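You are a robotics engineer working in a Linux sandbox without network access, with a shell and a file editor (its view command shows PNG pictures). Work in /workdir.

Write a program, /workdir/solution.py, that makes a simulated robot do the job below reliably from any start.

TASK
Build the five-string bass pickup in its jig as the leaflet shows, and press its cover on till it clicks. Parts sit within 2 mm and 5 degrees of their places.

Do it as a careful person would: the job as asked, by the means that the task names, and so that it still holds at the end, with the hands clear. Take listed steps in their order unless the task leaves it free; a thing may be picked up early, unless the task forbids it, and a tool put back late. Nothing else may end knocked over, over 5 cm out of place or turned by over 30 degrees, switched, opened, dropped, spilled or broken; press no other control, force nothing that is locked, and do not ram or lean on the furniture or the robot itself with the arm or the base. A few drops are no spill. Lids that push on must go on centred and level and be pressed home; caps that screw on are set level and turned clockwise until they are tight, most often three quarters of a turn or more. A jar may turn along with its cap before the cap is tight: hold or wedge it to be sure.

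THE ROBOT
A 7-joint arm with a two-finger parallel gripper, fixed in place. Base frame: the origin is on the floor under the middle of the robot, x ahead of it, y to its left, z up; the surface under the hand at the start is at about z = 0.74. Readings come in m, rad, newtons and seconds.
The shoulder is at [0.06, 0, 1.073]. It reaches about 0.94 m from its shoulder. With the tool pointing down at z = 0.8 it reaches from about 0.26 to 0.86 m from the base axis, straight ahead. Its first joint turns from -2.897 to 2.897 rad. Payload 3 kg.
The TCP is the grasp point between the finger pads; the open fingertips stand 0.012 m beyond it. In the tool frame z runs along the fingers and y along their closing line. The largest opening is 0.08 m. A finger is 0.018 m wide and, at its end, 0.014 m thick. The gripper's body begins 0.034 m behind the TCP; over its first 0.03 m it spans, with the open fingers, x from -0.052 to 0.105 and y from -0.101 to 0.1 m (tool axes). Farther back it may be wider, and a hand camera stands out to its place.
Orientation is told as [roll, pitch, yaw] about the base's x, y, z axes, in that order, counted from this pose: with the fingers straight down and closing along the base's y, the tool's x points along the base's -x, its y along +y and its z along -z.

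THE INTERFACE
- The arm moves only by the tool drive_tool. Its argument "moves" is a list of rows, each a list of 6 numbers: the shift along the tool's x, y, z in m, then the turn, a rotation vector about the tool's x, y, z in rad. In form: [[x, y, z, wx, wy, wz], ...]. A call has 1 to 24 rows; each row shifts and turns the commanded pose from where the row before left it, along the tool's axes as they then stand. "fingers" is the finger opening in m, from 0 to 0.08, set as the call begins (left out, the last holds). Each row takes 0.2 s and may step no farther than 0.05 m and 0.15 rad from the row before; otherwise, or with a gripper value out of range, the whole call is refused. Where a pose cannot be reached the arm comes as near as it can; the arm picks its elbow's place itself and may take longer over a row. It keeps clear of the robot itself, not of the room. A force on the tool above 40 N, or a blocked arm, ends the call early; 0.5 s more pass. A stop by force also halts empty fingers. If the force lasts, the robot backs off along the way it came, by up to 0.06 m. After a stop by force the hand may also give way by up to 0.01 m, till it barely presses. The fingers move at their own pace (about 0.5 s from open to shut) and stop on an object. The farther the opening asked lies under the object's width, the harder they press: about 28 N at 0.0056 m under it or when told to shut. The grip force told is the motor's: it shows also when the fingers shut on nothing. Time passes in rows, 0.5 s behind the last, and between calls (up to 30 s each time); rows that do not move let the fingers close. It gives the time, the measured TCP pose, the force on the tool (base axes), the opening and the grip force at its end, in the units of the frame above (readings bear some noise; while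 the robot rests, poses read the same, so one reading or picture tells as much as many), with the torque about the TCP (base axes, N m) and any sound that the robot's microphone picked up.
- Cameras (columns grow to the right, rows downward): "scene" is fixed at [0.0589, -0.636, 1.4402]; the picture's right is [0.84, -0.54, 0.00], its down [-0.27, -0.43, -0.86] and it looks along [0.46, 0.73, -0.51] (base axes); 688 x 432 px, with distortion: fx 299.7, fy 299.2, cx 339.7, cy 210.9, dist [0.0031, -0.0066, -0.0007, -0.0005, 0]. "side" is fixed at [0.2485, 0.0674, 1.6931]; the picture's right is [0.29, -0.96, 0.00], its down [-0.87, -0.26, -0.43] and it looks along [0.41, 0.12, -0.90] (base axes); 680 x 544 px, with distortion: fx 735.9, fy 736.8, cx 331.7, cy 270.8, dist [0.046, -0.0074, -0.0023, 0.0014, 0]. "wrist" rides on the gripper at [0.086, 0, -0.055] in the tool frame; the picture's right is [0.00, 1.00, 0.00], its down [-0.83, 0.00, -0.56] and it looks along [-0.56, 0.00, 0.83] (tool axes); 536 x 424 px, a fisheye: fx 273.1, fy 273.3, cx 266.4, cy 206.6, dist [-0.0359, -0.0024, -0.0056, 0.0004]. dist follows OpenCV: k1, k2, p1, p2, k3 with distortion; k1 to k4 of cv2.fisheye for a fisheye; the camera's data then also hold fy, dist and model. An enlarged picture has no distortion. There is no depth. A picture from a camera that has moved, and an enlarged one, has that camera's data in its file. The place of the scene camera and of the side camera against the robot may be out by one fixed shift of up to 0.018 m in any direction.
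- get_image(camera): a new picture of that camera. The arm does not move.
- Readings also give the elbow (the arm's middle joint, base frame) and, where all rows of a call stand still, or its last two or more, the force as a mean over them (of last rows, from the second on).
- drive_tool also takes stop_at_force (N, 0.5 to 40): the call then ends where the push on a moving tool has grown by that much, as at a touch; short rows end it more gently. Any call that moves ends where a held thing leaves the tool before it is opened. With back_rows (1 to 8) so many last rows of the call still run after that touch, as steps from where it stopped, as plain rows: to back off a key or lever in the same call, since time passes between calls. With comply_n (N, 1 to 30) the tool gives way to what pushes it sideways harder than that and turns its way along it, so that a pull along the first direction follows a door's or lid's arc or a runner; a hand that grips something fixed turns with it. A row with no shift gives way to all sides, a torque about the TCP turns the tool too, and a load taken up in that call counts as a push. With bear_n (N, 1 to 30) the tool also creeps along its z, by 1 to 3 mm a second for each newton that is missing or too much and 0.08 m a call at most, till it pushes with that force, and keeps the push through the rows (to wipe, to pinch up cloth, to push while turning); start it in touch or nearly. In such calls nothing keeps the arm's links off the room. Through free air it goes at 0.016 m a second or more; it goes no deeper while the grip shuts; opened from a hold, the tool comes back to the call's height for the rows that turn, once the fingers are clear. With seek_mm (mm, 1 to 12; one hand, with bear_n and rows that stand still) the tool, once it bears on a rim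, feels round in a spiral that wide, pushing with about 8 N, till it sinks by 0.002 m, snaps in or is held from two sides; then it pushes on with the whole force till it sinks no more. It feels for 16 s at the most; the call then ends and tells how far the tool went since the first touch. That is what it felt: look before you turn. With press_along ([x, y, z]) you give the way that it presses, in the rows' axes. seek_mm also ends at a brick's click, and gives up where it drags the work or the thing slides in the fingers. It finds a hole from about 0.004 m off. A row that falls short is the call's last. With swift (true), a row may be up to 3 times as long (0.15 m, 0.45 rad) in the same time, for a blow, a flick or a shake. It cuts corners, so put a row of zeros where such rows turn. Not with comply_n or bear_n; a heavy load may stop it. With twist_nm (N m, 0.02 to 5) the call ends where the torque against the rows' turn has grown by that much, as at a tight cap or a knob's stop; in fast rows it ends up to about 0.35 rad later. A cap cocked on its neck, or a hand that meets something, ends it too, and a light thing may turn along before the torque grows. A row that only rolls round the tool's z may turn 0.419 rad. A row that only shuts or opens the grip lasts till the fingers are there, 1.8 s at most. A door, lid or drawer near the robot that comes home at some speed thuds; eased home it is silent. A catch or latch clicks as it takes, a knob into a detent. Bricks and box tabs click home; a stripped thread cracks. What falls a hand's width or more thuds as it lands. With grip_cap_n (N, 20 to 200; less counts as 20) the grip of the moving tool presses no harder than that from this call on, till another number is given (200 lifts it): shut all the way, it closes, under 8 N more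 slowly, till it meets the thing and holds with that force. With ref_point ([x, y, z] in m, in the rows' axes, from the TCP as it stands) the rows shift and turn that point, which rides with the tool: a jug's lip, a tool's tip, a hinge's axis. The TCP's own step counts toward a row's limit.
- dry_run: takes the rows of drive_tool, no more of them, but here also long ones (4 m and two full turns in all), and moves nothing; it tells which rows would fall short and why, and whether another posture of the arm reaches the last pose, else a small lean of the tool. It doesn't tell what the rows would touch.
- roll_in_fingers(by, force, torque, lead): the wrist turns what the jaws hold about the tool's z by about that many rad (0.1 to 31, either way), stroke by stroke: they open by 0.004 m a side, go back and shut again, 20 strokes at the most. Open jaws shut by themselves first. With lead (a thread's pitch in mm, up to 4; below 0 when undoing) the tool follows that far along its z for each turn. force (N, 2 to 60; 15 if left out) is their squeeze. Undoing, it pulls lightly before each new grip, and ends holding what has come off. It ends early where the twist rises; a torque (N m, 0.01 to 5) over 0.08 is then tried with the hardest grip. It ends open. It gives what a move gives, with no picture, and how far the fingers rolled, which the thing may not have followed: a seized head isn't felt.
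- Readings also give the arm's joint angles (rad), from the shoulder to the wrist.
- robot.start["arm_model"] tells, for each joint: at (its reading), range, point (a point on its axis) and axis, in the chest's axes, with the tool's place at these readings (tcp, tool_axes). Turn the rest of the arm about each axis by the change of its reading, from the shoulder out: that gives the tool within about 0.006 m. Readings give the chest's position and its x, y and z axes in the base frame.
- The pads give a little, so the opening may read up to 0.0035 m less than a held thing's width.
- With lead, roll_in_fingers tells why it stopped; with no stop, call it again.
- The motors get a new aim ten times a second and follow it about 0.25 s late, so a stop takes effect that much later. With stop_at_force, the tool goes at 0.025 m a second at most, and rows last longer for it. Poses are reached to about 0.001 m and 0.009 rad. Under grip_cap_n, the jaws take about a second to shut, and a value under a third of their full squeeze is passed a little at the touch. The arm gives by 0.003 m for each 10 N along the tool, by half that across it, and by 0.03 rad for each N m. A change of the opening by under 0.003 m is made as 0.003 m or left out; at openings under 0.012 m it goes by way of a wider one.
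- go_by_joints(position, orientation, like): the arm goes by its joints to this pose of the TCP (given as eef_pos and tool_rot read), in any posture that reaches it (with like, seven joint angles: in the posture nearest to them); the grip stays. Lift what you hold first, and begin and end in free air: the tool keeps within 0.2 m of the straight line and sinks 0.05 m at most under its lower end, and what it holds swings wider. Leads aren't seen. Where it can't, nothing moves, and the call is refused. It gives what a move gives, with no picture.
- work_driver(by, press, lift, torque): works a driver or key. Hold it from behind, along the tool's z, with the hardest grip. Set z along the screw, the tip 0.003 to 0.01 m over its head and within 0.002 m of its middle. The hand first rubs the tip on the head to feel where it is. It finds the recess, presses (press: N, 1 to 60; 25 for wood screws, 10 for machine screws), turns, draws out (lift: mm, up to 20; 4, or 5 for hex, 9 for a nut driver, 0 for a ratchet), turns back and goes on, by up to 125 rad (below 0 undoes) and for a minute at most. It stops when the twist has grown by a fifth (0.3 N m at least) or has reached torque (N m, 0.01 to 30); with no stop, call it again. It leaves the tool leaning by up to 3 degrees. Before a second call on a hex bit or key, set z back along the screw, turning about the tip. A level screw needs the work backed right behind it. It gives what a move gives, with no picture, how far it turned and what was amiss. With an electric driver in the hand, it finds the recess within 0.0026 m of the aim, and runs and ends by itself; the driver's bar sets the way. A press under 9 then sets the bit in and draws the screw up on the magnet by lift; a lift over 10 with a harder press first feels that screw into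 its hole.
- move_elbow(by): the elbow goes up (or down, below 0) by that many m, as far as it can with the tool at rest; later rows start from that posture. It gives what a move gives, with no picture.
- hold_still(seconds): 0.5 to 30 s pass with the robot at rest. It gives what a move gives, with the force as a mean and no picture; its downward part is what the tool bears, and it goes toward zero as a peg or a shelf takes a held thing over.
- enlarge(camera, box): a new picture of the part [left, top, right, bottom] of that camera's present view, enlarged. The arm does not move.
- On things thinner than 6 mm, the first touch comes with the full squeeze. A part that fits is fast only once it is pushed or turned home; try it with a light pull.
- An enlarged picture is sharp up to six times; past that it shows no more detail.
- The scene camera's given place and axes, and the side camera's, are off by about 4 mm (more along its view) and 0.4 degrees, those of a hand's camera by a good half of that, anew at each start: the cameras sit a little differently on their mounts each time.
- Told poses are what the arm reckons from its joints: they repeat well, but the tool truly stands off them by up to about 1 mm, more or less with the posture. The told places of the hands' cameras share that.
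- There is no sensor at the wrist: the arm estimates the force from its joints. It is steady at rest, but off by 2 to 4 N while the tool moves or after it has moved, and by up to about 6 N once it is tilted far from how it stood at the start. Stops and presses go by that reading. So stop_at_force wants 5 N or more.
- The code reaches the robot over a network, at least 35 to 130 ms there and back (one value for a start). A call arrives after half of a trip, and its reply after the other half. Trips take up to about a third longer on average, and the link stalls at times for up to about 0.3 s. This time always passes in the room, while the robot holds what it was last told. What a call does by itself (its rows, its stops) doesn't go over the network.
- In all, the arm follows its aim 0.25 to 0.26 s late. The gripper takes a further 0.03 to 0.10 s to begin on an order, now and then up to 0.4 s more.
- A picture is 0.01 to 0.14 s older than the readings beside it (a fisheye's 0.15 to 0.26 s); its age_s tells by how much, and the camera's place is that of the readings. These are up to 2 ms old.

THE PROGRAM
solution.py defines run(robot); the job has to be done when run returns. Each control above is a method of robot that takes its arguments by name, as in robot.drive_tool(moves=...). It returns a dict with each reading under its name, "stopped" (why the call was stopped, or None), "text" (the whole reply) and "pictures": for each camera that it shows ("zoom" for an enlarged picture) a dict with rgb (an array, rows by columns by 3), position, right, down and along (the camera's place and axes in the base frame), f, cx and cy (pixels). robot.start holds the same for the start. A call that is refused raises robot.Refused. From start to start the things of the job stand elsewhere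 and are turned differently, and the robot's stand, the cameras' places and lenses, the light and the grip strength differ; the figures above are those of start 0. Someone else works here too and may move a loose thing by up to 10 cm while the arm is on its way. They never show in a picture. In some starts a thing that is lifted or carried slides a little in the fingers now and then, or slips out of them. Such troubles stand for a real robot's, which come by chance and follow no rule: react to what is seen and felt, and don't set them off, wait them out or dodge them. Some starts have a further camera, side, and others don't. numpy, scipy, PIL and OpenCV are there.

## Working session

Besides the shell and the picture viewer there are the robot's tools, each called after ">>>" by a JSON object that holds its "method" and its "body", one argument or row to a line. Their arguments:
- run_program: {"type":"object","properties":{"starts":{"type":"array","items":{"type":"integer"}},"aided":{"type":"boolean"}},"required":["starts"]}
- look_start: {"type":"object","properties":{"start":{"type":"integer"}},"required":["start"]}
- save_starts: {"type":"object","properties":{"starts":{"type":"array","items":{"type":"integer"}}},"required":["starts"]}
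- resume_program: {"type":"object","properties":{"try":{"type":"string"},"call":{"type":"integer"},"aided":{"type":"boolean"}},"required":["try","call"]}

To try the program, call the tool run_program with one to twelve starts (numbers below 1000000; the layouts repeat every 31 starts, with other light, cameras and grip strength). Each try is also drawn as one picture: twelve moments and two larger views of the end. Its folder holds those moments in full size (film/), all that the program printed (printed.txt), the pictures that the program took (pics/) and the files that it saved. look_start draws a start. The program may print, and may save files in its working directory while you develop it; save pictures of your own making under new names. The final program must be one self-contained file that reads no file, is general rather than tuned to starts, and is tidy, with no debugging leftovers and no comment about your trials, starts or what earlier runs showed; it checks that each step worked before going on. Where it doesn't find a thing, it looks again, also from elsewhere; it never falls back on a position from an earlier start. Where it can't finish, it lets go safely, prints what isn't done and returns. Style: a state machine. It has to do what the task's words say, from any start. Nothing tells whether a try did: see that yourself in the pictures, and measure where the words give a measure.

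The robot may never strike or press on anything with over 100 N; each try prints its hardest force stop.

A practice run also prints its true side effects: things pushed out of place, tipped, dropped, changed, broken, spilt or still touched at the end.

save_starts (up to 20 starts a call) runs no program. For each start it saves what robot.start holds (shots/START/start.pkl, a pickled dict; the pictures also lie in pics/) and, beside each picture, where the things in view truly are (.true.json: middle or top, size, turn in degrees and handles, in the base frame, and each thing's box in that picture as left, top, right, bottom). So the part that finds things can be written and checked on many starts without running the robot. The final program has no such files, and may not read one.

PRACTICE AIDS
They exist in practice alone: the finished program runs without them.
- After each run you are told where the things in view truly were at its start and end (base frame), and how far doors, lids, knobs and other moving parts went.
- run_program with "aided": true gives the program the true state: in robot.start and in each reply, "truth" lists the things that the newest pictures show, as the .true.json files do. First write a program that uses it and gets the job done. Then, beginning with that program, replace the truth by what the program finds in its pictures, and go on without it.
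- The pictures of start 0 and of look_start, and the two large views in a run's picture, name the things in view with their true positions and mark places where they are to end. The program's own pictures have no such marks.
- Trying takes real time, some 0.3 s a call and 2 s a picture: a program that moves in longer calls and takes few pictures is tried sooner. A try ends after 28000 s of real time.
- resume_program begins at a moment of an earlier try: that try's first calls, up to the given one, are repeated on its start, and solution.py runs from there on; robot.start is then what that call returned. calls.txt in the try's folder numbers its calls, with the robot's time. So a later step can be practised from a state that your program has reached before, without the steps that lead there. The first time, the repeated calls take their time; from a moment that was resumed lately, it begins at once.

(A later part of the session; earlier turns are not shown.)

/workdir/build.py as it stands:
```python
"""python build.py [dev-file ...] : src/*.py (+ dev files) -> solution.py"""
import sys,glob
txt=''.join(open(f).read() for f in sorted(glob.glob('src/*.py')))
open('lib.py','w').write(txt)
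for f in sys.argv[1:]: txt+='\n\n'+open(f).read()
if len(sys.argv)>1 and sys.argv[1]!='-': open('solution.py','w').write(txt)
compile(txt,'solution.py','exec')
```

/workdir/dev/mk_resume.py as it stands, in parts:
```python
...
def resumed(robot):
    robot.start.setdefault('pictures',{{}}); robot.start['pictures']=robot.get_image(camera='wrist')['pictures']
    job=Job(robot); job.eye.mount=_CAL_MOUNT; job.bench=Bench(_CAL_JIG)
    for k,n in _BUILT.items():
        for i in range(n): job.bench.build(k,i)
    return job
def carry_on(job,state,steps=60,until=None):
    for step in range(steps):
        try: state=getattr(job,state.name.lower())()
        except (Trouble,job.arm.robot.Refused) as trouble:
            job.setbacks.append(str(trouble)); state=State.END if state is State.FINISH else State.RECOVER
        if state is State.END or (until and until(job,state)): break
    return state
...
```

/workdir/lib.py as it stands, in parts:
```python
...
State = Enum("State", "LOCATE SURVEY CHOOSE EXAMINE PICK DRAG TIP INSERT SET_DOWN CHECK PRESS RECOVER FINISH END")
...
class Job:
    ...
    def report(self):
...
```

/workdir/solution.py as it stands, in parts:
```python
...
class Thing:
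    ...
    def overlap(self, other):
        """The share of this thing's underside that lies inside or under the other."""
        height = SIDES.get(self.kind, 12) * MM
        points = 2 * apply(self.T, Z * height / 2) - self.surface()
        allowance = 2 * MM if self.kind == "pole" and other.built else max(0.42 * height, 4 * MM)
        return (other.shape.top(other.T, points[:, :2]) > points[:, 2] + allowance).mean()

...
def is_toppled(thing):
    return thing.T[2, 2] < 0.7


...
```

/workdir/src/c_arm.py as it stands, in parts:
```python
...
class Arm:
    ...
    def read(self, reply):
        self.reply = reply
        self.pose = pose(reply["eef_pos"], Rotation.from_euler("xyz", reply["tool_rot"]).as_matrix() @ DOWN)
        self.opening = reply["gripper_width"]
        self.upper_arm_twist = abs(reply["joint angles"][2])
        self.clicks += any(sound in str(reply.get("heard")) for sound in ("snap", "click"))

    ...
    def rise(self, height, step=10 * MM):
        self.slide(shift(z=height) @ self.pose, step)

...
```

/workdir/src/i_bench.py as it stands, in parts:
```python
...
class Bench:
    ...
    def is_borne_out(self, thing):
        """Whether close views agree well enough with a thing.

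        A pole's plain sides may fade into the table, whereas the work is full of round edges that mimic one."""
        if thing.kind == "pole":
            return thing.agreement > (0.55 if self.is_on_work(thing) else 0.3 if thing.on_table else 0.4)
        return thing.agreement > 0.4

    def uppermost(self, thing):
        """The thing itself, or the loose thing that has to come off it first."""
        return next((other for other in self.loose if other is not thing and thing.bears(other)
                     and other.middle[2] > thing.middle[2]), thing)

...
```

View /workdir/v/a.png

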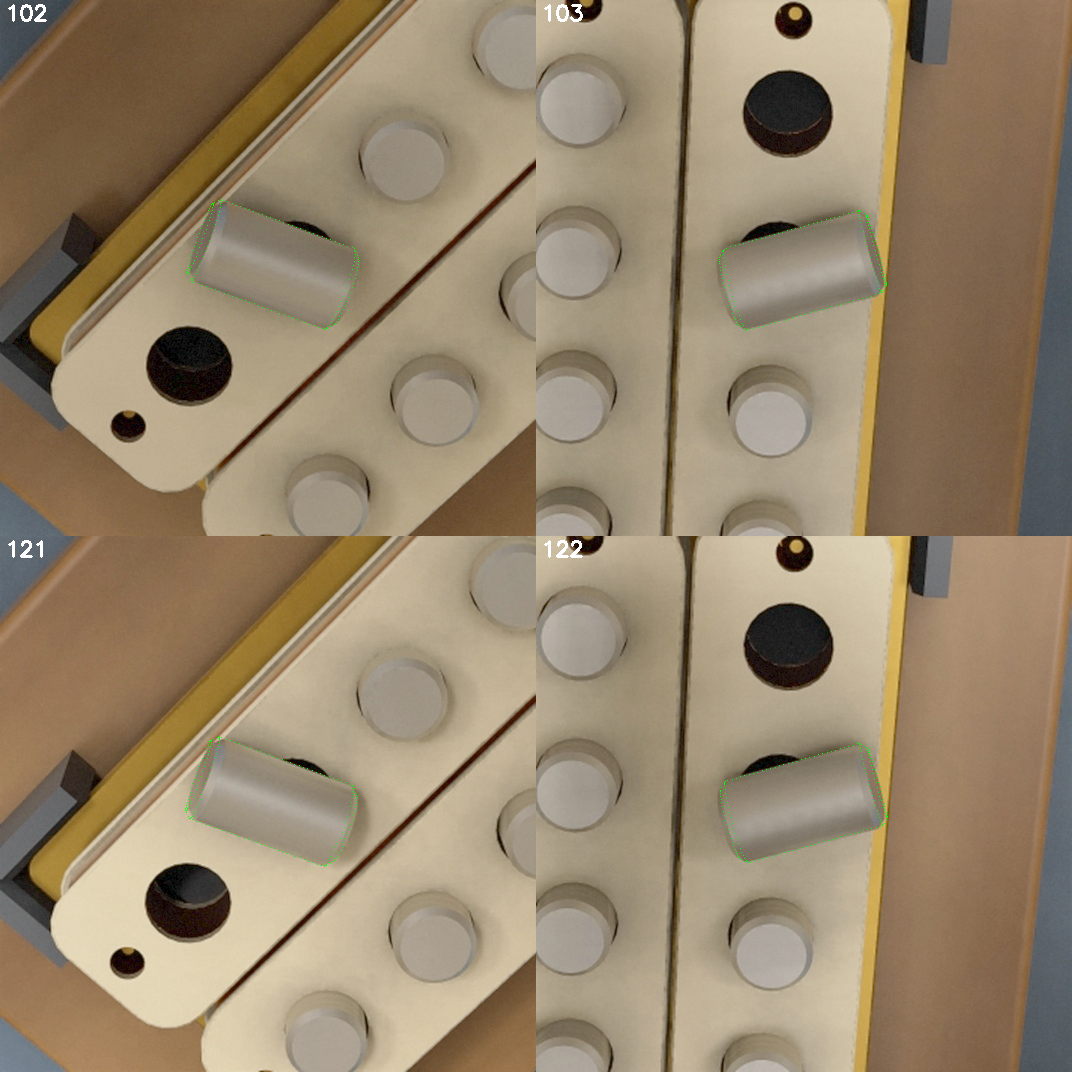

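```bash
cd /workdir && python - <<'E'
import glob,re
for f in sorted(glob.glob('runs/*/log.txt')):
    L=open(f).read().split('\n')
    for i,l in enumerate(L):
        if 'not where it was seen' in l and 'pole' in l:
            j=i
            while j>0 and not L[j].startswith('== examine'): j-=1
            seen=[re.sub(r'\s+',' ',x.split('seen pole')[1]) for x in L[j:i] if 'seen pole' in x]
            if '053' in f: continue
            print(f.split('/')[1],L[j-1].strip()[13:50],' | '.join(s.split(']')[1] for s in seen))
E
```

```text
021_start133  22.] rot [  0.   0. 105.] open 24  0.21 False tilt 0.2 |  0.15 False tilt 0.1
021_start136  22.] rot [ 0.  0. 60.] open 24  0.15 True tilt 0.0 |  0.12 True tilt 0.0
027_start190 0.   22.8 ] rot [ 4.02  6.92 30.24] o  0.15 True tilt 0.0 |  0.14 True tilt 0.0
027_start190  22.] rot [ 0.  0. 75.] open 24  0.27 False tilt 0.1 |  0.15 False tilt 0.3
027_start190  22.] rot [ 0.  0. 75.] open 24  0.32 False tilt 0.0 |  0.19 False tilt 0.2
027_start190 pole [598.14 329.69 781.1 ] 0.0s  0.29 False tilt 77.0 |  0.38 False tilt 80.1
027_start199  22.] rot [  0.   0. 105.] open 24  0.46 False tilt 0.1 |  0.29 False tilt 0.2
027_start199  22.] rot [  0.   0. 105.] open 24  0.61 False tilt 0.1 |  0.38 False tilt 0.2
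031_start232  22.] rot [  0.   0. 105.] open 24  0.55 True tilt 0.0 |  0.40 True tilt 0.0
031_start232  22.] rot [ 0.  0. 60.] open 24  0.12 True tilt 0.0 |  0.12 True tilt 0.0
031_start232  22.] rot [ 0.  0. 60.] open 24  0.11 True tilt 0.0 |  0.10 True tilt 0.0
031_start232 pole [487.16 451.02 780.6 ] 0.0s  0.26 False tilt 88.4 |  0.38 False tilt 83.8
031_start232 pole [493.11 444.31 779.15] 0.0s  0.26 False tilt 64.8 |  0.26 False tilt 60.1
031_start232  22.] rot [ 0.  0. 60.] open 24  0.24 True tilt 0.0 |  0.16 True tilt 0.0
032_start237  22.] rot [ 0.  0. 90.] open 24  0.14 False tilt 0.4 |  0.16 False tilt 0.2
```

```bash
cd /workdir && cat src/h_plan.py src/c_arm.py
```

```text
# ---------------------------------------------------------------- room for the hand

class Ground:
    """The heights of the table and of the things on it."""

    SPAN = 700

    def __init__(self, jig, things):
        self.table = jig[2, 3]
        self.low = np.round(jig[:2, 3] / MM).astype(int) - self.SPAN
        self.heights = np.full((2 * self.SPAN,) * 2, self.table, np.float32)
        for thing in things:
            low, patch = thing.height_map
            x, y = low - self.low
            window = self.heights[y:y + patch.shape[0], x:x + patch.shape[1]]
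            np.maximum(window, patch, out=window)

    def cells(self, points):
        x, y = np.clip(np.rint(points[:, :2] / MM).astype(int) - self.low, 0, 2 * self.SPAN - 1).T
        return y, x

    def under(self, points):
        return self.heights[self.cells(points)]

    def room(self, points):
        """How far the points could sink before one of them touches."""
        return (points[:, 2] - self.under(points)).min()

    def hand_room(self, tool, opening):
        return self.room(apply(tool, hand_points(round(opening, 3))))


def lean_of(tool):
    return np.arccos(np.clip(-tool[2, 2], -1, 1))


def strain_of(tool):
    """A cost for poses that the arm takes less easily; infinite for those it cannot take."""
    radius, _, _, twist, _, inward = to_polar(tool)
    if not in_range(tool, 4 * MM) or lean_of(tool) > 0.8 or inward > 0.25 + 2 * max(radius - 0.35, 0):
        return np.inf
    return 3 * lean_of(tool) + 0.3 * abs(twist - MID_TWIST) + 60 * max(0.02 - spare_reach(tool), 0)


def route(start, goal, ground, body):
    """Poses that take the body (points in the tool frame) up, across and to just above the goal."""
    a, b = to_polar(start), to_polar(goal)
    for rise, pull in sorted(itertools.product((0, -0.015, 0.03, 0.07, 0.13), (0, 0.05, 0.12, 0.2)), key=norm):
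        height = ground.table + 0.08 + rise
        vias = [from_polar([max(p[0] - back, min(p[0] + 0.02, 0.38)), p[1], max(p[2], height), *p[3:]])
                for p, back in ((a, 0), (a, pull), (b, pull), (b, 0))]
        across = [T for p, q in zip(vias, vias[1:]) for T in arc(p, q, 20 * MM)]
        least = min(12 * MM, *[ground.room(apply(T, body)) - 2 * MM for T in (vias[0], vias[-1])])
        if least > -2 * MM and all(spare_reach(T) > 0 and ground.room(apply(T, body)) > least for T in across):
            legs = [arc(p, q, 40 * MM) for p, q in zip(vias, vias[1:]) if not np.allclose(p, q)]
            return line(start, vias[0], 25 * MM) + [T for leg in [vias[:1], *legs] for T in leg + leg[-1:]]
    raise Trouble("there is no clear way for the hand")


# ---------------------------------------------------------------- choosing grasps

# For each kind of part (mm): how deep the fingertips may go down its sides (the best first), how far
# above its seat it begins to enter, how far above its seat it may be let go, how well it has to be
# lined up, and the opening with which the fingertips press on it.
Handling = namedtuple("Handling", "depths entry drop play span")
HANDLING = {
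    "plate": Handling((6, 4, 1.9), 7.0, 1.0, 0.7, 16),
    "magnet": Handling((5.2, 4.2, 3.4, 2.7), 4.4, 3.3, 0.35, 28),
    "coil": Handling((9, 6.5, 4.2, 3.2), 8.0, 5.5, 0.6, 50),
    "pole": Handling((7, 5.5), 12.0, 8.0, 0.35, 0),
    "cover": Handling((14, 10, 6), 23.0, 0.5, 0.6, 80),
}
RELEASE = 4 * MM
TIP_HALF = 6.5 * MM
# If the hand leans more than this over a seat, its camera sees the seat too flatly to line a part up.
SEAT_LEAN = 0.4

# tool: where the hand shuts; opening: how it comes there; held: the part's pose in the tool frame.
Grasp = namedtuple("Grasp", "tool opening width held cost")
# tool: where the hand lets go; goal: the part's pose at rest; drop: how far above it that is.
Placing = namedtuple("Placing", "tool goal drop cost")


def is_toppled(thing):
    return thing.T[2, 2] < 0.7


def is_on_its_side(thing):
    return is_toppled(thing) and thing.kind != "pole"


def grasp_frame(thing):
    """A frame in the middle of the part's upper side, x along it, with its length and its width."""
    length, width, height = thing.shape.high - thing.shape.low
    middle = thing.T @ shift(*thing.shape.middle)
    if not is_toppled(thing):
        return thing.T @ shift(z=SIDES[thing.kind] * MM), length, width
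    if thing.kind == "pole":
        return middle @ turn(Y * np.pi / 2 * np.sign(thing.T[2, 0])) @ shift(z=width / 2), height, width
    return middle @ turn(-X * np.pi / 2) @ shift(z=width / 2), length, height


def fingertips_at(frame, x, y, depth, yaw, pitch):
    """The tool pose with the fingertips so deep under a place on the frame (in mm and degrees)."""
    yaw, pitch = np.radians([yaw, pitch])
    tip = frame @ shift(x * MM, y * MM, TIP_HALF * abs(np.sin(pitch)) - depth * MM)
    return tip @ turn(Z * yaw) @ turn(Y * pitch) @ pose(axes=DOWN) @ shift(z=-FINGERTIP)


def grasp_options(thing, easy):
    """(cost, width, x, y, depth, yaw, pitch) of the ways to take a part, the best first."""
    _, length, width = grasp_frame(thing)
    depths, yaws = HANDLING[thing.kind].depths, (0, 180)
    pitches = (-8, 0, 8) if easy else range(-32, 33, 8)
    offsets = [x for x in ((-16, 0, 16) if easy else range(-40, 41, 8)) if abs(x) * MM < length / 2 - 10 * MM]
    lying_pole = thing.kind == "pole" and is_toppled(thing)
    if lying_pole:
        depths, offsets, pitches = (8.9, 7.2), (-6, -3, 0, 3, 6), (45,) if easy else (*pitches, 41, 45)
    elif thing.kind == "pole":
        offsets, yaws = (0,), range(0, 360, 15)
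    elif is_toppled(thing):
        depths = (9, 6, 4)
    if easy:
        depths = depths[-1:] if thing.kind == "plate" else depths[:1]
    ways = [(abs(x) / 25, width, x, 0, yaw, depths) for x in offsets for yaw in yaws]
    if lying_pole and not easy:
        ways += [(0.5 + abs(y) / 10, length, 0, y, yaw, (*depths, 3.8)) for y in (0, -3, 3, -6, 6) for yaw in (90, 270)]
    return sorted((cost + abs(pitch) / 15 + 0.3 * rank, span, x, y, depth, yaw, pitch)
                  for cost, span, x, y, yaw, choice in ways for pitch in pitches for rank, depth in enumerate(choice))


def way_in(tool):
    """The direction from which the hand comes down on a part: as upright as the fingers allow."""
    return unit(Z - tool[:3, 1] * tool[2, 1])


def grasps(thing, ground, easy=False):
    """Yields the grasps for which there is room, roughly the best first."""
    frame = grasp_frame(thing)[0]
    least_room = -0.7 * MM if thing.kind == "plate" else 0.3 * MM
    gaps = (22,) if easy else (14, 9, 5)
    for cost, width, *place in grasp_options(thing, easy):
        tool = fingertips_at(frame, *place)
        cost += strain_of(tool)
        if cost == np.inf or ground.hand_room(tool, width) < least_room:
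            continue
        above = shift(*way_in(tool) * 12 * MM) @ tool
        for gap in gaps:
            if all(ground.hand_room(T, width + gap * MM) > least_room for T in (tool, above)):
                yield Grasp(tool, width + gap * MM, width, inverse(tool) @ thing.T, cost + 10 / gap)
                break


def is_easy(kind, T, ground):
    """Whether a part that comes to rest at this pose has ample room to be taken."""
    thing = Thing(kind, canonical(kind, settle_on_table(SHAPES[kind], T, ground.table)))
    return ground.room(thing.surface()) > 1 * MM and any(grasps(thing, ground, easy=True))


def best_placing(held, width, goals, ground, most_drop, most_lean=np.inf):
    """The best way to bring a held part to one of the goals, or None."""
    best = None
    for goal in goals:
        tool = goal @ inverse(held)
        cost = strain_of(tool)
        if cost < (best.cost if best else np.inf) and lean_of(tool) < most_lean:
            drop = max(0.0, 0.4 * MM - min(ground.hand_room(tool, width + gap) for gap in (0, RELEASE)))
            if drop <= most_drop and (best is None or cost + 100 * drop < best.cost):
                best = Placing(shift(z=drop) @ tool, goal, drop, cost + 100 * drop)
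    return best


def is_among(tool, tools):
    return any((np.abs(difference(tool, other)) < np.repeat([2 * MM, 0.06], 3)).all() for other in tools)


def best_grasp(part, goals, ground, most_drop, most_lean, tried):
    """The best untried grasp with which the part can also be brought to one of the goals, or None."""
    untried = (grasp for grasp in grasps(part, ground) if not is_among(grasp.tool, tried))
    pairs = ((grasp, best_placing(grasp.held, grasp.width, goals, ground, most_drop, most_lean)) for grasp in untried)
    good = (grasp._replace(cost=grasp.cost + placing.cost) for grasp, placing in pairs if placing)
    return min(itertools.islice(good, 50), key=lambda grasp: grasp.cost, default=None)


# ---------------------------------------------------------------- sliding and tipping a part

DRAG_STEP = 6 * MM


def presses(thing, ground):
    """(tool pose, opening) with which the fingertips rest on the part, one behind the other; the best first."""
    frame, length, _ = grasp_frame(thing)
    ways = [(0, HANDLING[thing.kind].span * MM, 0, 0)]
    ways += [(1 + abs(x) / 10 + abs(askew) / 15, 0, x, askew)
             for x in (0, -12, 12, -22, 22) for askew in (0, -20, 20) if abs(x) * MM < length / 2]
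    found = []
    for (cost, opening, x, askew), y, yaw, pitch in itertools.product(ways, (0, -4, 4), (90, 270), range(-40, 41, 5)):
        tool = fingertips_at(frame, x, y, 0, yaw + askew, pitch)
        cost += strain_of(tool) + abs(y) / 4
        if cost < np.inf and ground.hand_room(tool, opening) > 0:
            found.append((cost, tool, opening))
    return [way[1:] for way in sorted(found, key=lambda way: way[0])]


def drag_path(thing, tool, opening, ground):
    """The shortest way (level shifts) along which the part slides to where it is easy to take, or None."""
    underside = thing.surface(3 * MM) - Z * (SIDES[thing.kind] * MM - 2 * MM)
    underside[:, 2] = np.maximum(underside[:, 2], thing.corners[:, 2].min() + 2 * MM)

    def blocked(offset):
        points = underside + offset
        return (ground.under(points) > points[:, 2]).sum()

    queue, seen = [(0.0, [(0, 0)], blocked(0))], set()
    while queue:
        length, path, rubbing = heapq.heappop(queue)
        cell = path[-1]
        if cell in seen or len(path) > 26:
            continue
        seen.add(cell)
        moved = shift(*np.multiply(cell, DRAG_STEP)) @ thing.T
        if rubbing == 0 and len(path) > 2 and is_easy(thing.kind, moved, ground):
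            return np.array(path[1:]) * DRAG_STEP
        for dx, dy in itertools.product((-1, 0, 1), repeat=2):
            following = (cell[0] + dx, cell[1] + dy)
            offset = np.r_[following, 0] * DRAG_STEP
            hand = shift(*offset) @ tool
            if (following not in seen and blocked(offset) <= rubbing and in_range(hand, 2 * MM)
                    and ground.hand_room(hand, opening) > 0):
                cost = length + np.hypot(dx, dy) + 0.05 * blocked(offset)
                heapq.heappush(queue, (cost, path + [following], blocked(offset)))
    return None


def tipping_ways(thing, ground):
    """For a part on its side: (tool pose, opening, stroke) with which the edge of the sloping fingertips
    bears on it, just behind an upper edge, and leans it over till it falls flat; the best first."""
    _, height, thickness = thing.shape.high - thing.shape.low
    opening, stroke, found = 20 * MM, 0.9 * height, []
    for side, facing, slope in itertools.product((0, np.pi), (0, np.pi), np.radians((36, 28))):
        pivot = flat_pose(*thing.middle[:2], ground.table, yaw_of(thing.T) + side) @ shift(y=thickness / 2)
        fingers = turn(-X * slope) @ shift(0, -TIP_HALF, FINGERTIP) @ turn(Z * (np.pi / 2 + facing)) @ pose(axes=DOWN)
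        tools = [pivot @ shift(0, y - 2 * MM, z) @ fingers for z in (height, 3 * MM) for y in (0, stroke / 2, stroke)]
        landing = apply(pivot, grid((-0.052, -thickness - height / 2), (0.052, height + 4 * MM), 2 * MM) @ np.eye(2, 3))
        if ground.under(landing).max() < ground.table + MM and all(ground.hand_room(T, opening) > MM for T in tools):
            found.append((max(map(strain_of, tools)) - 10 * slope, tools[0], opening, pivot[:2, 1] * stroke))
    return [way[1:] for way in sorted(found, key=lambda way: way[0]) if way[0] < np.inf]


# ---------------------------------------------------------------- the arm

DOWN = np.diag([-1.0, 1.0, -1.0])
SHOULDER = np.array([0.06, 0.0, 1.073])
FINGERTIP = 12 * MM
MID_TWIST = np.pi / 4
GRIP = 28


class Trouble(Exception):
    """A step did not work; the text tells which."""


def tool_pose(position, yaw, lean=(0, 0, 0)):
    """The tool pointing down, turned by yaw and then leant about a level axis."""
    return pose(position, (turn(lean) @ turn(Z * yaw))[:3, :3] @ DOWN)


def to_polar(T):
    """Radius, azimuth, height, wrist twist and lean: values that blend without passing a joint limit."""
    x, y, _ = T[:3, 3] - SHOULDER
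    azimuth = np.arctan2(y, x)
    axes = turn(-Z * azimuth)[:3, :3] @ T[:3, :3] @ DOWN
    lean = unit(np.cross(Z, axes[:, 2])) * np.arccos(np.clip(axes[2, 2], -1, 1))
    twist = wrap(yaw_of(turn(-lean)[:3, :3] @ axes) - MID_TWIST) + MID_TWIST
    return np.array([np.hypot(x, y), azimuth, T[2, 3], twist, lean[0], lean[1]])


def from_polar(values):
    radius, azimuth, height, twist, lean_x, lean_y = values
    local = tool_pose((radius, 0, height), twist, (lean_x, lean_y, 0))
    return shift(*SHOULDER[:2]) @ turn(Z * azimuth) @ local


def spare_reach(T):
    """How much farther the arm could stretch at this pose; below 0 it is out of reach."""
    x, y, z = apply(inverse(T), SHOULDER) + [0, 0, 0.207]
    return 0.7194 - np.hypot(np.hypot(x, y) - 0.088, z)


def in_range(T, spare=10 * MM):
    radius, _, _, twist, _, _ = to_polar(T)
    return spare < spare_reach(T) < 0.46 and radius > 0.27 and abs(twist - MID_TWIST) < 2.6


def line(start, goal, step, angle_step=0.13):
    """Poses from start to goal along a straight line."""
    way = difference(start, goal)
    count = int(max(1, np.ceil(norm(way[:3]) / step - 1e-6), np.ceil(norm(way[3:]) / angle_step)))
    return [nudged(start, way * (i + 1) / count) for i in range(count)]


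def arc(start, goal, step):
    """Poses from start to goal on a way round the robot."""
    a, b = to_polar(start), to_polar(goal)
    for count in itertools.count(1):
        poses = [from_polar(a + (b - a) * i / count) for i in range(count + 1)]
        rows = np.array([difference(p, q) for p, q in zip(poses, poses[1:])])
        if norm(rows[:, :3]).max() <= step and norm(rows[:, 3:]).max() <= 0.14:
            return poses[1:]


class Arm:
    """Drives the tool and keeps the newest readings."""

    def __init__(self, robot):
        self.robot = robot
        self.clicks = 0
        self.read(robot.start)

    def read(self, reply):
        self.reply = reply
        self.pose = pose(reply["eef_pos"], Rotation.from_euler("xyz", reply["tool_rot"]).as_matrix() @ DOWN)
        self.opening = reply["gripper_width"]
        self.upper_arm_twist = abs(reply["joint angles"][2])
        self.clicks += any(sound in str(reply.get("heard")) for sound in ("snap", "click"))

    def follow(self, poses, rest=0, **options):
        """Drives through the poses. Tells whether a touch that was asked for ended the move."""
        poses = [self.pose, *poses]
        poses = [self.pose] + [T for a, b in zip(poses, poses[1:]) for T in line(a, b, 48 * MM, 0.145)]
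        poses += [poses[-1]] * rest
        rows = [difference(a, b).tolist() for a, b in zip(poses, poses[1:])]
        for i in range(0, len(rows), 24):
            self.read(self.robot.drive_tool(moves=rows[i:i + 24], **options))
            reason = self.reply["stopped"]
            if reason and "as much as was asked" in reason:
                return True
            if reason:
                raise Trouble(reason)
            if any(key.startswith("out of reach") for key in self.reply):
                raise Trouble("the arm fell short of its way")
        return False

    def travel(self, goal, rest=3, **options):
        self.follow(arc(self.pose, goal, 45 * MM), rest, **options)

    def slide(self, goal, step=10 * MM, rest=2, **options):
        return self.follow(line(self.pose, goal, step), rest, **options)

    def feel(self, goal, force=6):
        """Moves slowly toward the goal and tells whether something stopped it on the way."""
        return self.slide(goal, 1 * MM, stop_at_force=force) or norm((goal - self.pose)[:3, 3]) > 3 * MM

    def rub(self, path, step, force):
        """Bears down on what the fingertips touch and drives them through the level shifts of the path."""
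        stops = [shift(*offset) @ self.pose for offset in [(0, 0), *path]]
        steps = [T for a, b in zip(stops, stops[1:]) for T in line(a, b, step)]
        self.follow(stops[:1] * 3 + steps, rest=1, bear_n=force, press_along=(-self.pose[2, :3]).tolist())

    def settle(self, goal, tolerance=0.8 * MM):
        for _ in range(3):
            miss = difference(self.pose, goal)
            if norm(miss[:3]) < tolerance and norm(miss[3:]) < 0.012:
                break
            self.slide(goal)

    def rise(self, height, step=10 * MM):
        self.slide(shift(z=height) @ self.pose, step)

    def raise_elbow(self):
        """Leaning poses swing the elbow out to the side, and it does not come back by itself."""
        if self.upper_arm_twist > 0.8:
            self.read(self.robot.move_elbow(by=0.3))

    def unwind(self):
        """Takes the plainest posture for the present pose, which has to be in free air."""
        _, azimuth, _, twist, _, _ = to_polar(self.pose)
        like = [float(angle) for angle in (azimuth, 0, 0, 2.3, 0, 1, -twist)]
        position, orientation = self.reply["eef_pos"], self.reply["tool_rot"]
        self.read(self.robot.go_by_joints(position=position, orientation=orientation, like=like))

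    def fingers(self, opening):
        """Sets the opening. A jolt at the first touch may stop the order, which is then given again."""
        for _ in range(3):
            self.read(self.robot.drive_tool(moves=[[0] * 6] * 3, fingers=float(min(opening, 0.08)), grip_cap_n=GRIP))
            if not self.reply["stopped"]:
                break
```

```bash
cd /workdir && python - <<'E'
p='src/i_bench.py'; s=open(p).read()
old=s[s.index('        A pole\'s plain sides may fade'):s.index('    def uppermost')]
new='''        A pole's plain sides may fade into what it lies on, whereas the work is full of round edges that mimic one."""
        if thing.kind != "pole":
            return thing.agreement > 0.4
        if any(thing.overlap(other) > 0.1 for other in self.built.values()):
            return thing.agreement > 0.55
        return thing.agreement > (0.3 if thing.on_table or is_toppled(thing) else 0.4)

'''
open(p,'w').write(s.replace(old,new))
E
awk 'length>120' src/*.py; cat v/exp.py; cat dev/mk_resume.py; python dev/mk_resume.py runs/046_start286 "dict(plate=1,magnet=2,coil=2,pole=9)" v/exp.py; tail -5 solution.py
```

```text
def run(robot):
    w=robot.start['gripper_width']
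    robot.drive_tool(moves=[[0]*6]*3,fingers=w+0.005)
    robot.start=robot.drive_tool(moves=[[0,0,-0.005,0,0,0]]*4)
    job=resumed(robot); arm=job.arm
    arm.rise(0.03)
    stands=list(survey_stands(job.eye,job.bench.jig,SURVEYS[0][0]))
    Arm.raise_elbow=lambda s:None
    job.go(stands[0],0.08)
    try:
        for s in stands[1:5]: arm.travel(s)
    except Trouble as t: print('short',arm.reply['joint angles'])
    Arm.raise_elbow=_re2
    s=job.recover(); print(s,arm.reply['joint angles'])
    s=carry_on(job,s,steps=90)
    print(s); job.report()
"""python dev/mk_resume.py rundir "built expr" experiment.py -> solution.py"""
import sys,pickle,subprocess,numpy as np
cal=pickle.load(open(sys.argv[1]+'/cal.pkl','rb'))
txt=f'''
_CAL_JIG=np.array({cal['jig'].tolist()}); _CAL_MOUNT=np.array({cal['mount'].tolist()})
_BUILT={sys.argv[2]}
def resumed(robot):
    robot.start.setdefault('pictures',{{}}); robot.start['pictures']=robot.get_image(camera='wrist')['pictures']
    job=Job(robot); job.eye.mount=_CAL_MOUNT; job.bench=Bench(_CAL_JIG)
    for k,n in _BUILT.items():
        for i in range(n): job.bench.build(k,i)
    return job
def carry_on(job,state,steps=60,until=None):
    for step in range(steps):
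        try: state=getattr(job,state.name.lower())()
        except (Trouble,job.arm.robot.Refused) as trouble:
            job.setbacks.append(str(trouble)); state=State.END if state is State.FINISH else State.RECOVER
        if state is State.END or (until and until(job,state)): break
    return state
'''
open('v/_resume.py','w').write(txt)
subprocess.run(['python','build.py','dev/tools.py','dev/trace.py','v/_resume.py',sys.argv[3]],check=True)
    except Trouble as t: print('short',arm.reply['joint angles'])
    Arm.raise_elbow=_re2
    s=job.recover(); print(s,arm.reply['joint angles'])
    s=carry_on(job,s,steps=90)
    print(s); job.report()
```

```bash
cd /workdir && cat > v/exp.py <<'E'
def run(robot):
    w=robot.start['gripper_width']
    robot.drive_tool(moves=[[0]*6]*3,fingers=w+0.005)
    robot.start=robot.drive_tool(moves=[[0,0,-0.005,0,0,0]]*4)
    job=resumed(robot); arm=job.arm
    arm.rise(0.03)
    s=carry_on(job,State.CHECK,steps=70)
    print(s); job.report()
E
python dev/mk_resume.py runs/046_start286 "dict(plate=1,magnet=2,coil=2,pole=9)" v/exp.py
```

```text
(no output)
```

>>> {"method": "resume_program", "body": {
  "try": "runs/046_start286",
  "call": 472
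}}

```text
start 286: the program ran to its end; ended at 1040 s after 169 calls; force stops 0; side effects: none; picture: runs/054_start286/film.png
truly, at the start (base frame, m): brass baseplate middle [0.484, -0.217, 0.748], turned 129.0 degrees; bar magnet middle [0.47, -0.058, 0.743], turned 107.0 degrees; pickup coil middle [0.771, -0.091, 0.75], turned 157.0 degrees; bar magnet middle [0.599, -0.013, 0.758], turned -51.0 degrees; pickup coil middle [0.787, 0.013, 0.758], turned 74.0 degrees; steel pole middle [0.761, -0.216, 0.748], turned 159.0 degrees; steel pole middle [0.706, -0.524, 0.748], turned 35.0 degrees; steel pole middle [0.477, -0.579, 0.748], turned 100.0 degrees; steel pole middle [0.676, -0.321, 0.748], turned 96.0 degrees; steel pole middle [0.451, -0.412, 0.748], turned 152.0 degrees; steel pole middle [0.792, -0.476, 0.748], turned -113.0 degrees; steel pole middle [0.733, -0.246, 0.748], turned -143.0 degrees; steel pole middle [0.707, -0.197, 0.748], turned -147.0 degrees; steel pole middle [0.695, -0.163, 0.748], turned -140.0 degrees; steel pole middle [0.515, -0.346, 0.748], turned 159.0 degrees; pickup cover middle [0.734, -0.355, 0.75], turned -85.0 degrees
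truly, at the end (base frame, m): brass baseplate middle [0.598, -0.24, 0.77], turned -90.0 degrees; pickup coil middle [0.61, -0.24, 0.776], turned -90.0 degrees; pickup coil middle [0.587, -0.24, 0.776], turned 90.0 degrees; steel pole middle [0.587, -0.205, 0.778], turned 158.0 degrees; steel pole middle [0.587, -0.24, 0.778], turned 106.0 degrees; steel pole middle [0.587, -0.275, 0.778], turned 161.0 degrees; steel pole middle [0.61, -0.205, 0.778], turned 110.0 degrees; steel pole middle [0.587, -0.223, 0.778], turned -165.0 degrees; steel pole middle [0.587, -0.258, 0.778], turned -56.0 degrees; steel pole middle [0.61, -0.258, 0.778], turned -113.0 degrees; steel pole middle [0.61, -0.223, 0.778], turned -114.0 degrees; steel pole middle [0.61, -0.24, 0.778], turned -111.0 degrees; steel pole middle [0.61, -0.276, 0.778], turned -156.0 degrees; pickup cover middle [0.598, -0.24, 0.774], turned -90.0 degrees; pole holder middle [0.573, -0.43, 0.746], turned -90.0 degrees; coil rest middle [0.666, -0.017, 0.747], turned -97.0 degrees
elbow T[check c11] a pole does not sit in its place
set_down(pole) press(cover) calls 167 clock 1040 clicks 1
State.END
The pickup is built and its cover has clicked home.
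```

```bash
cd /workdir && python build.py && cp lib.py solution.py && rm -rf v/src_055 && cp -r src v/src_055 && python -c "import ast;ast.parse(open('solution.py').read())" && head -30 solution.py && wc -l solution.py && md5sum solution.py
```

```text
"""Builds the five-string bass pickup in its jig: baseplate, two magnets, two coils, ten poles, cover.

All seeing is done with the hand camera, by fitting the edges of the things' known shapes to its
pictures. The jig, seen from all sides, also tells how that camera sits on the hand.

The job is a state machine (class Job):

    LOCATE    find the jig
    SURVEY    find the parts and whatever else stands round the jig
    CHOOSE    decide which part is next and how to handle it
    EXAMINE   look at that part closely
    PICK      take it
    INSERT    line it up with its seat and lower it till it is felt to be in
    SET_DOWN  put it on a free spot, to take it afresh
    DRAG      slide it out of a place where the fingers cannot take it
    TIP       lay it flat if it lies on its side
    PRESS     push it home; the cover till it clicks
    CHECK     see that the layer just built sits in its place
    RECOVER   free the hand after a step that did not work
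    FINISH    let go and lift the hand clear
"""

import heapq
import itertools
from collections import namedtuple
from enum import Enum
from functools import cached_property, lru_cache

import cv2
import numpy as np
1965 solution.py
fee84a46f1d87e5763f4fca37469b42a  solution.py
```

>>> {"method": "run_program", "body": {
  "starts": [317,319,329,331,335,337]
}}

```text
start 317: the program ran to its end; ended at 893 s after 515 calls; force stops 0; side effects: none; picture: runs/055_start317/film.png
truly, at the start (base frame, m): brass baseplate middle [0.484, -0.217, 0.748], turned 129.0 degrees; bar magnet middle [0.47, -0.058, 0.743], turned 107.0 degrees; pickup coil middle [0.771, -0.091, 0.75], turned 157.0 degrees; bar magnet middle [0.599, -0.013, 0.758], turned -51.0 degrees; pickup coil middle [0.787, 0.013, 0.758], turned 74.0 degrees; steel pole middle [0.76, -0.217, 0.748], turned 159.0 degrees; steel pole middle [0.706, -0.525, 0.748], turned 35.0 degrees; steel pole middle [0.476, -0.579, 0.748], turned 100.0 degrees; steel pole middle [0.676, -0.321, 0.748], turned 96.0 degrees; steel pole middle [0.451, -0.412, 0.748], turned 152.0 degrees; steel pole middle [0.792, -0.477, 0.748], turned -113.0 degrees; steel pole middle [0.733, -0.246, 0.748], turned -143.0 degrees; steel pole middle [0.707, -0.198, 0.748], turned -147.0 degrees; steel pole middle [0.694, -0.163, 0.748], turned -140.0 degrees; steel pole middle [0.515, -0.346, 0.748], turned 159.0 degrees; pickup cover middle [0.734, -0.355, 0.75], turned -85.0 degrees
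truly, at the end (base frame, m): brass baseplate middle [0.598, -0.24, 0.77], turned -90.0 degrees; bar magnet middle [0.61, -0.241, 0.767], turned 90.0 degrees; pickup coil middle [0.61, -0.241, 0.776], turned -90.0 degrees; bar magnet middle [0.587, -0.241, 0.767], turned -90.0 degrees; pickup coil middle [0.587, -0.241, 0.776], turned 90.0 degrees; steel pole middle [0.587, -0.206, 0.778], turned 159.0 degrees; steel pole middle [0.587, -0.241, 0.778], turned 109.0 degrees; steel pole middle [0.587, -0.258, 0.778], turned 161.0 degrees; steel pole middle [0.61, -0.205, 0.778], turned 111.0 degrees; steel pole middle [0.587, -0.223, 0.778], turned -163.0 degrees; steel pole middle [0.587, -0.276, 0.778], turned -23.0 degrees; steel pole middle [0.61, -0.276, 0.778], turned -113.0 degrees; steel pole middle [0.61, -0.223, 0.778], turned -112.0 degrees; steel pole middle [0.61, -0.241, 0.778], turned -110.0 degrees; steel pole middle [0.61, -0.258, 0.778], turned -155.0 degrees; pickup cover middle [0.598, -0.24, 0.774], turned -90.0 degrees
The pickup is built and its cover has clicked home.

start 319: the program ran to its end; ended at 1005 s after 595 calls; force stops 0; side effects: none; picture: runs/055_start319/film.png
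truly, at the start (base frame, m): brass baseplate middle [0.127, 0.537, 0.748], turned 105.0 degrees; bar magnet middle [0.302, 0.457, 0.743], turned 146.0 degrees; pickup coil middle [0.39, 0.42, 0.751], turned 132.0 degrees; bar magnet middle [0.596, 0.476, 0.743], turned 74.0 degrees; pickup coil middle [0.384, 0.787, 0.746], turned -91.0 degrees; steel pole middle [0.326, 0.377, 0.748], turned -141.0 degrees; steel pole middle [0.441, 0.25, 0.748], turned 102.0 degrees; steel pole middle [0.681, 0.249, 0.748], turned -41.0 degrees; steel pole middle [0.424, 0.33, 0.748], turned 133.0 degrees; steel pole middle [0.547, 0.495, 0.748], turned 177.0 degrees; steel pole middle [0.467, 0.331, 0.748], turned 4.0 degrees; steel pole middle [0.577, 0.563, 0.748], turned 104.0 degrees; steel pole middle [0.497, 0.233, 0.748], turned 164.0 degrees; steel pole middle [0.547, 0.418, 0.748], turned 110.0 degrees; steel pole middle [0.462, 0.557, 0.748], turned -125.0 degrees; pickup cover middle [0.707, 0.412, 0.75], turned 35.0 degrees
truly, at the end (base frame, m): brass baseplate middle [0.452, 0.465, 0.77], turned 135.0 degrees; bar magnet middle [0.443, 0.458, 0.767], turned 135.0 degrees; pickup coil middle [0.444, 0.457, 0.776], turned 135.0 degrees; bar magnet middle [0.46, 0.474, 0.767], turned 135.0 degrees; pickup coil middle [0.46, 0.473, 0.776], turned -45.0 degrees; steel pole middle [0.419, 0.482, 0.778], turned -150.0 degrees; steel pole middle [0.444, 0.457, 0.778], turned 122.0 degrees; steel pole middle [0.469, 0.433, 0.778], turned -11.0 degrees; steel pole middle [0.484, 0.449, 0.778], turned 147.0 degrees; steel pole middle [0.448, 0.486, 0.778], turned -152.0 degrees; steel pole middle [0.472, 0.461, 0.778], turned 48.0 degrees; steel pole middle [0.432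, 0.47, 0.778], turned 103.0 degrees; steel pole middle [0.456, 0.445, 0.778], turned 179.0 degrees; steel pole middle [0.46, 0.473, 0.778], turned 124.0 degrees; steel pole middle [0.435, 0.498, 0.778], turned -95.0 degrees; pickup cover middle [0.452, 0.465, 0.774], turned 135.0 degrees
The pickup is built and its cover has clicked home.

start 329: the program ran to its end; ended at 1163 s after 671 calls; force stops 0; side effects: none; picture: runs/055_start329/film.png
truly, at the start (base frame, m): brass baseplate middle [0.485, 0.134, 0.76], turned -79.0 degrees; bar magnet middle [0.71, -0.037, 0.743], turned 0.0 degrees; pickup coil middle [0.488, -0.108, 0.746], turned -31.0 degrees; bar magnet middle [0.802, -0.046, 0.743], turned -103.0 degrees; pickup coil middle [0.489, 0.022, 0.751], turned -178.0 degrees; steel pole middle [0.496, -0.309, 0.748], turned 8.0 degrees; steel pole middle [0.657, -0.244, 0.748], turned 113.0 degrees; steel pole middle [0.642, -0.287, 0.748], turned -98.0 degrees; steel pole middle [0.769, -0.156, 0.748], turned 138.0 degrees; steel pole middle [0.802, -0.375, 0.748], turned 71.0 degrees; steel pole middle [0.459, -0.169, 0.748], turned 31.0 degrees; steel pole middle [0.747, -0.315, 0.748], turned -35.0 degrees; steel pole middle [0.408, -0.405, 0.748], turned 172.0 degrees; steel pole middle [0.788, -0.228, 0.748], turned -140.0 degrees; steel pole middle [0.683, -0.358, 0.748], turned -169.0 degrees; pickup cover middle [0.727, -0.235, 0.75], turned 77.0 degrees
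truly, at the end (base frame, m): brass baseplate middle [0.598, -0.14, 0.77], turned -90.0 degrees; bar magnet middle [0.61, -0.139, 0.767], turned 90.0 degrees; pickup coil middle [0.61, -0.14, 0.776], turned 90.0 degrees; bar magnet middle [0.587, -0.14, 0.767], turned -90.0 degrees; pickup coil middle [0.587, -0.14, 0.776], turned -90.0 degrees; steel pole middle [0.61, -0.174, 0.778], turned 53.0 degrees; steel pole middle [0.61, -0.104, 0.778], turned 112.0 degrees; steel pole middle [0.61, -0.139, 0.778], turned -53.0 degrees; steel pole middle [0.61, -0.157, 0.778], turned 166.0 degrees; steel pole middle [0.587, -0.157, 0.778], turned 131.0 degrees; steel pole middle [0.61, -0.122, 0.778], turned 74.0 degrees; steel pole middle [0.587, -0.122, 0.778], turned 27.0 degrees; steel pole middle [0.587, -0.174, 0.778], turned -145.0 degrees; steel pole middle [0.587, -0.105, 0.778], turned -110.0 degrees; steel pole middle [0.587, -0.14, 0.778], turned -158.0 degrees; pickup cover middle [0.598, -0.14, 0.774], turned 90.0 degrees
The pickup is built and its cover has clicked home.

start 331: the program ran to its end; ended at 1051 s after 617 calls; force stops 0; side effects: none; picture: runs/055_start331/film.png
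truly, at the start (base frame, m): brass baseplate middle [0.539, -0.054, 0.76], turned -67.0 degrees; bar magnet middle [0.496, -0.207, 0.743], turned -143.0 degrees; pickup coil middle [0.666, 0.065, 0.746], turned 173.0 degrees; bar magnet middle [0.687, -0.068, 0.743], turned -5.0 degrees; pickup coil middle [0.784, 0.033, 0.751], turned 126.0 degrees; steel pole middle [0.643, -0.303, 0.748], turned 167.0 degrees; steel pole middle [0.409, -0.213, 0.748], turned 56.0 degrees; steel pole middle [0.684, -0.47, 0.748], turned 27.0 degrees; steel pole middle [0.457, -0.136, 0.748], turned 62.0 degrees; steel pole middle [0.475, -0.541, 0.748], turned -12.0 degrees; steel pole middle [0.555, -0.516, 0.748], turned -156.0 degrees; steel pole middle [0.742, -0.421, 0.748], turned -46.0 degrees; steel pole middle [0.67, -0.391, 0.748], turned 114.0 degrees; steel pole middle [0.67, -0.328, 0.748], turned -97.0 degrees; steel pole middle [0.679, -0.277, 0.748], turned -144.0 degrees; pickup cover middle [0.744, -0.132, 0.75], turned -149.0 degrees
truly, at the end (base frame, m): brass baseplate middle [0.598, -0.19, 0.77], turned -90.0 degrees; bar magnet middle [0.61, -0.19, 0.767], turned -91.0 degrees; pickup coil middle [0.61, -0.19, 0.776], turned -91.0 degrees; bar magnet middle [0.587, -0.19, 0.767], turned 90.0 degrees; pickup coil middle [0.587, -0.19, 0.776], turned 90.0 degrees; steel pole middle [0.61, -0.173, 0.778], turned -148.0 degrees; steel pole middle [0.61, -0.225, 0.778], turned 98.0 degrees; steel pole middle [0.587, -0.19, 0.778], turned 57.0 degrees; steel pole middle [0.61, -0.19, 0.778], turned 94.0 degrees; steel pole middle [0.587, -0.225, 0.778], turned 33.0 degrees; steel pole middle [0.587, -0.207, 0.778], turned -124.0 degrees; steel pole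 middle [0.587, -0.172, 0.778], turned -11.0 degrees; steel pole middle [0.587, -0.155, 0.778], turned 114.0 degrees; steel pole middle [0.61, -0.207, 0.778], turned -37.0 degrees; steel pole middle [0.61, -0.155, 0.778], turned -128.0 degrees; pickup cover middle [0.598, -0.19, 0.774], turned -90.0 degrees
The pickup is built and its cover has clicked home.

start 335: the program ran to its end; ended at 1265 s after 731 calls; force stops 0; side effects: none; picture: runs/055_start335/film.png
truly, at the start (base frame, m): brass baseplate middle [0.624, 0.053, 0.757], turned 0.0 degrees; bar magnet middle [0.778, -0.024, 0.746], turned 94.0 degrees; pickup coil middle [0.685, -0.064, 0.746], turned -169.0 degrees; bar magnet middle [0.544, -0.188, 0.755], turned -139.0 degrees; pickup coil middle [0.683, -0.228, 0.754], turned -32.0 degrees; steel pole middle [0.52, -0.263, 0.748], turned -70.0 degrees; steel pole middle [0.644, -0.489, 0.748], turned 144.0 degrees; steel pole middle [0.398, -0.153, 0.748], turned 5.0 degrees; steel pole middle [0.539, -0.349, 0.756], turned 22.0 degrees; steel pole middle [0.448, -0.335, 0.748], turned 136.0 degrees; steel pole middle [0.443, -0.172, 0.748], turned 102.0 degrees; steel pole middle [0.48, -0.13, 0.748], turned 114.0 degrees; steel pole middle [0.697, -0.285, 0.748], turned 114.0 degrees; steel pole middle [0.688, -0.154, 0.748], turned -90.0 degrees; steel pole middle [0.555, -0.093, 0.748], turned 19.0 degrees; pickup cover middle [0.711, -0.386, 0.75], turned 88.0 degrees
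truly, at the end (base frame, m): brass baseplate middle [0.598, -0.19, 0.77], turned 90.0 degrees; bar magnet middle [0.587, -0.19, 0.767], turned 90.0 degrees; pickup coil middle [0.587, -0.19, 0.776], turned -90.0 degrees; bar magnet middle [0.61, -0.19, 0.767], turned -90.0 degrees; pickup coil middle [0.61, -0.19, 0.776], turned 90.0 degrees; steel pole middle [0.61, -0.19, 0.778], turned -24.0 degrees; steel pole middle [0.587, -0.225, 0.778], turned -171.0 degrees; steel pole middle [0.587, -0.191, 0.778], turned 34.0 degrees; steel pole middle [0.587, -0.173, 0.778], turned 54.0 degrees; steel pole middle [0.587, -0.208, 0.778], turned 167.0 degrees; steel pole middle [0.587, -0.156, 0.778], turned 113.0 degrees; steel pole middle [0.61, -0.207, 0.778], turned 144.0 degrees; steel pole middle [0.61, -0.225, 0.778], turned 160.0 degrees; steel pole middle [0.61, -0.155, 0.778], turned -90.0 degrees; steel pole middle [0.611, -0.173, 0.778], turned 22.0 degrees; pickup cover middle [0.598, -0.19, 0.774], turned 90.0 degrees
The pickup is built and its cover has clicked home.

start 337: the program ran to its end; ended at 1188 s after 707 calls; force stops 0; side effects: none; picture: runs/055_start337/film.png
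truly, at the start (base frame, m): brass baseplate middle [0.61, 0.038, 0.748], turned -3.0 degrees; bar magnet middle [0.548, -0.118, 0.752], turned -150.0 degrees; pickup coil middle [0.75, -0.069, 0.761], turned 106.0 degrees; bar magnet middle [0.54, -0.248, 0.754], turned -31.0 degrees; pickup coil middle [0.577, -0.063, 0.756], turned 179.0 degrees; steel pole middle [0.668, -0.419, 0.748], turned -128.0 degrees; steel pole middle [0.664, -0.271, 0.748], turned 4.0 degrees; steel pole middle [0.668, -0.52, 0.748], turned 31.0 degrees; steel pole middle [0.686, -0.167, 0.748], turned 97.0 degrees; steel pole middle [0.463, -0.371, 0.748], turned 111.0 degrees; steel pole middle [0.505, -0.194, 0.748], turned -125.0 degrees; steel pole middle [0.601, -0.41, 0.756], turned -129.0 degrees; steel pole middle [0.422, -0.316, 0.748], turned -169.0 degrees; steel pole middle [0.492, -0.299, 0.748], turned 24.0 degrees; steel pole middle [0.645, -0.372, 0.748], turned 152.0 degrees; pickup cover middle [0.733, -0.273, 0.75], turned 87.0 degrees
truly, at the end (base frame, m): brass baseplate middle [0.598, -0.24, 0.77], turned 90.0 degrees; bar magnet middle [0.587, -0.24, 0.767], turned -90.0 degrees; pickup coil middle [0.61, -0.24, 0.776], turned 90.0 degrees; bar magnet middle [0.61, -0.24, 0.767], turned 90.0 degrees; pickup coil middle [0.587, -0.24, 0.776], turned -90.0 degrees; steel pole middle [0.587, -0.257, 0.778], turned 172.0 degrees; steel pole middle [0.61, -0.205, 0.778], turned 5.0 degrees; steel pole middle [0.586, -0.275, 0.778], turned 56.0 degrees; steel pole middle [0.61, -0.24, 0.778], turned 126.0 degrees; steel pole middle [0.587, -0.222, 0.778], turned 156.0 degrees; steel pole middle [0.61, -0.222, 0.778], turned -81.0 degrees; steel pole middle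 [0.587, -0.205, 0.778], turned -125.0 degrees; steel pole middle [0.587, -0.24, 0.778], turned -125.0 degrees; steel pole middle [0.61, -0.257, 0.778], turned 69.0 degrees; steel pole middle [0.61, -0.275, 0.778], turned -162.0 degrees; pickup cover middle [0.598, -0.24, 0.774], turned 90.0 degrees
The pickup is built and its cover has clicked home.
```

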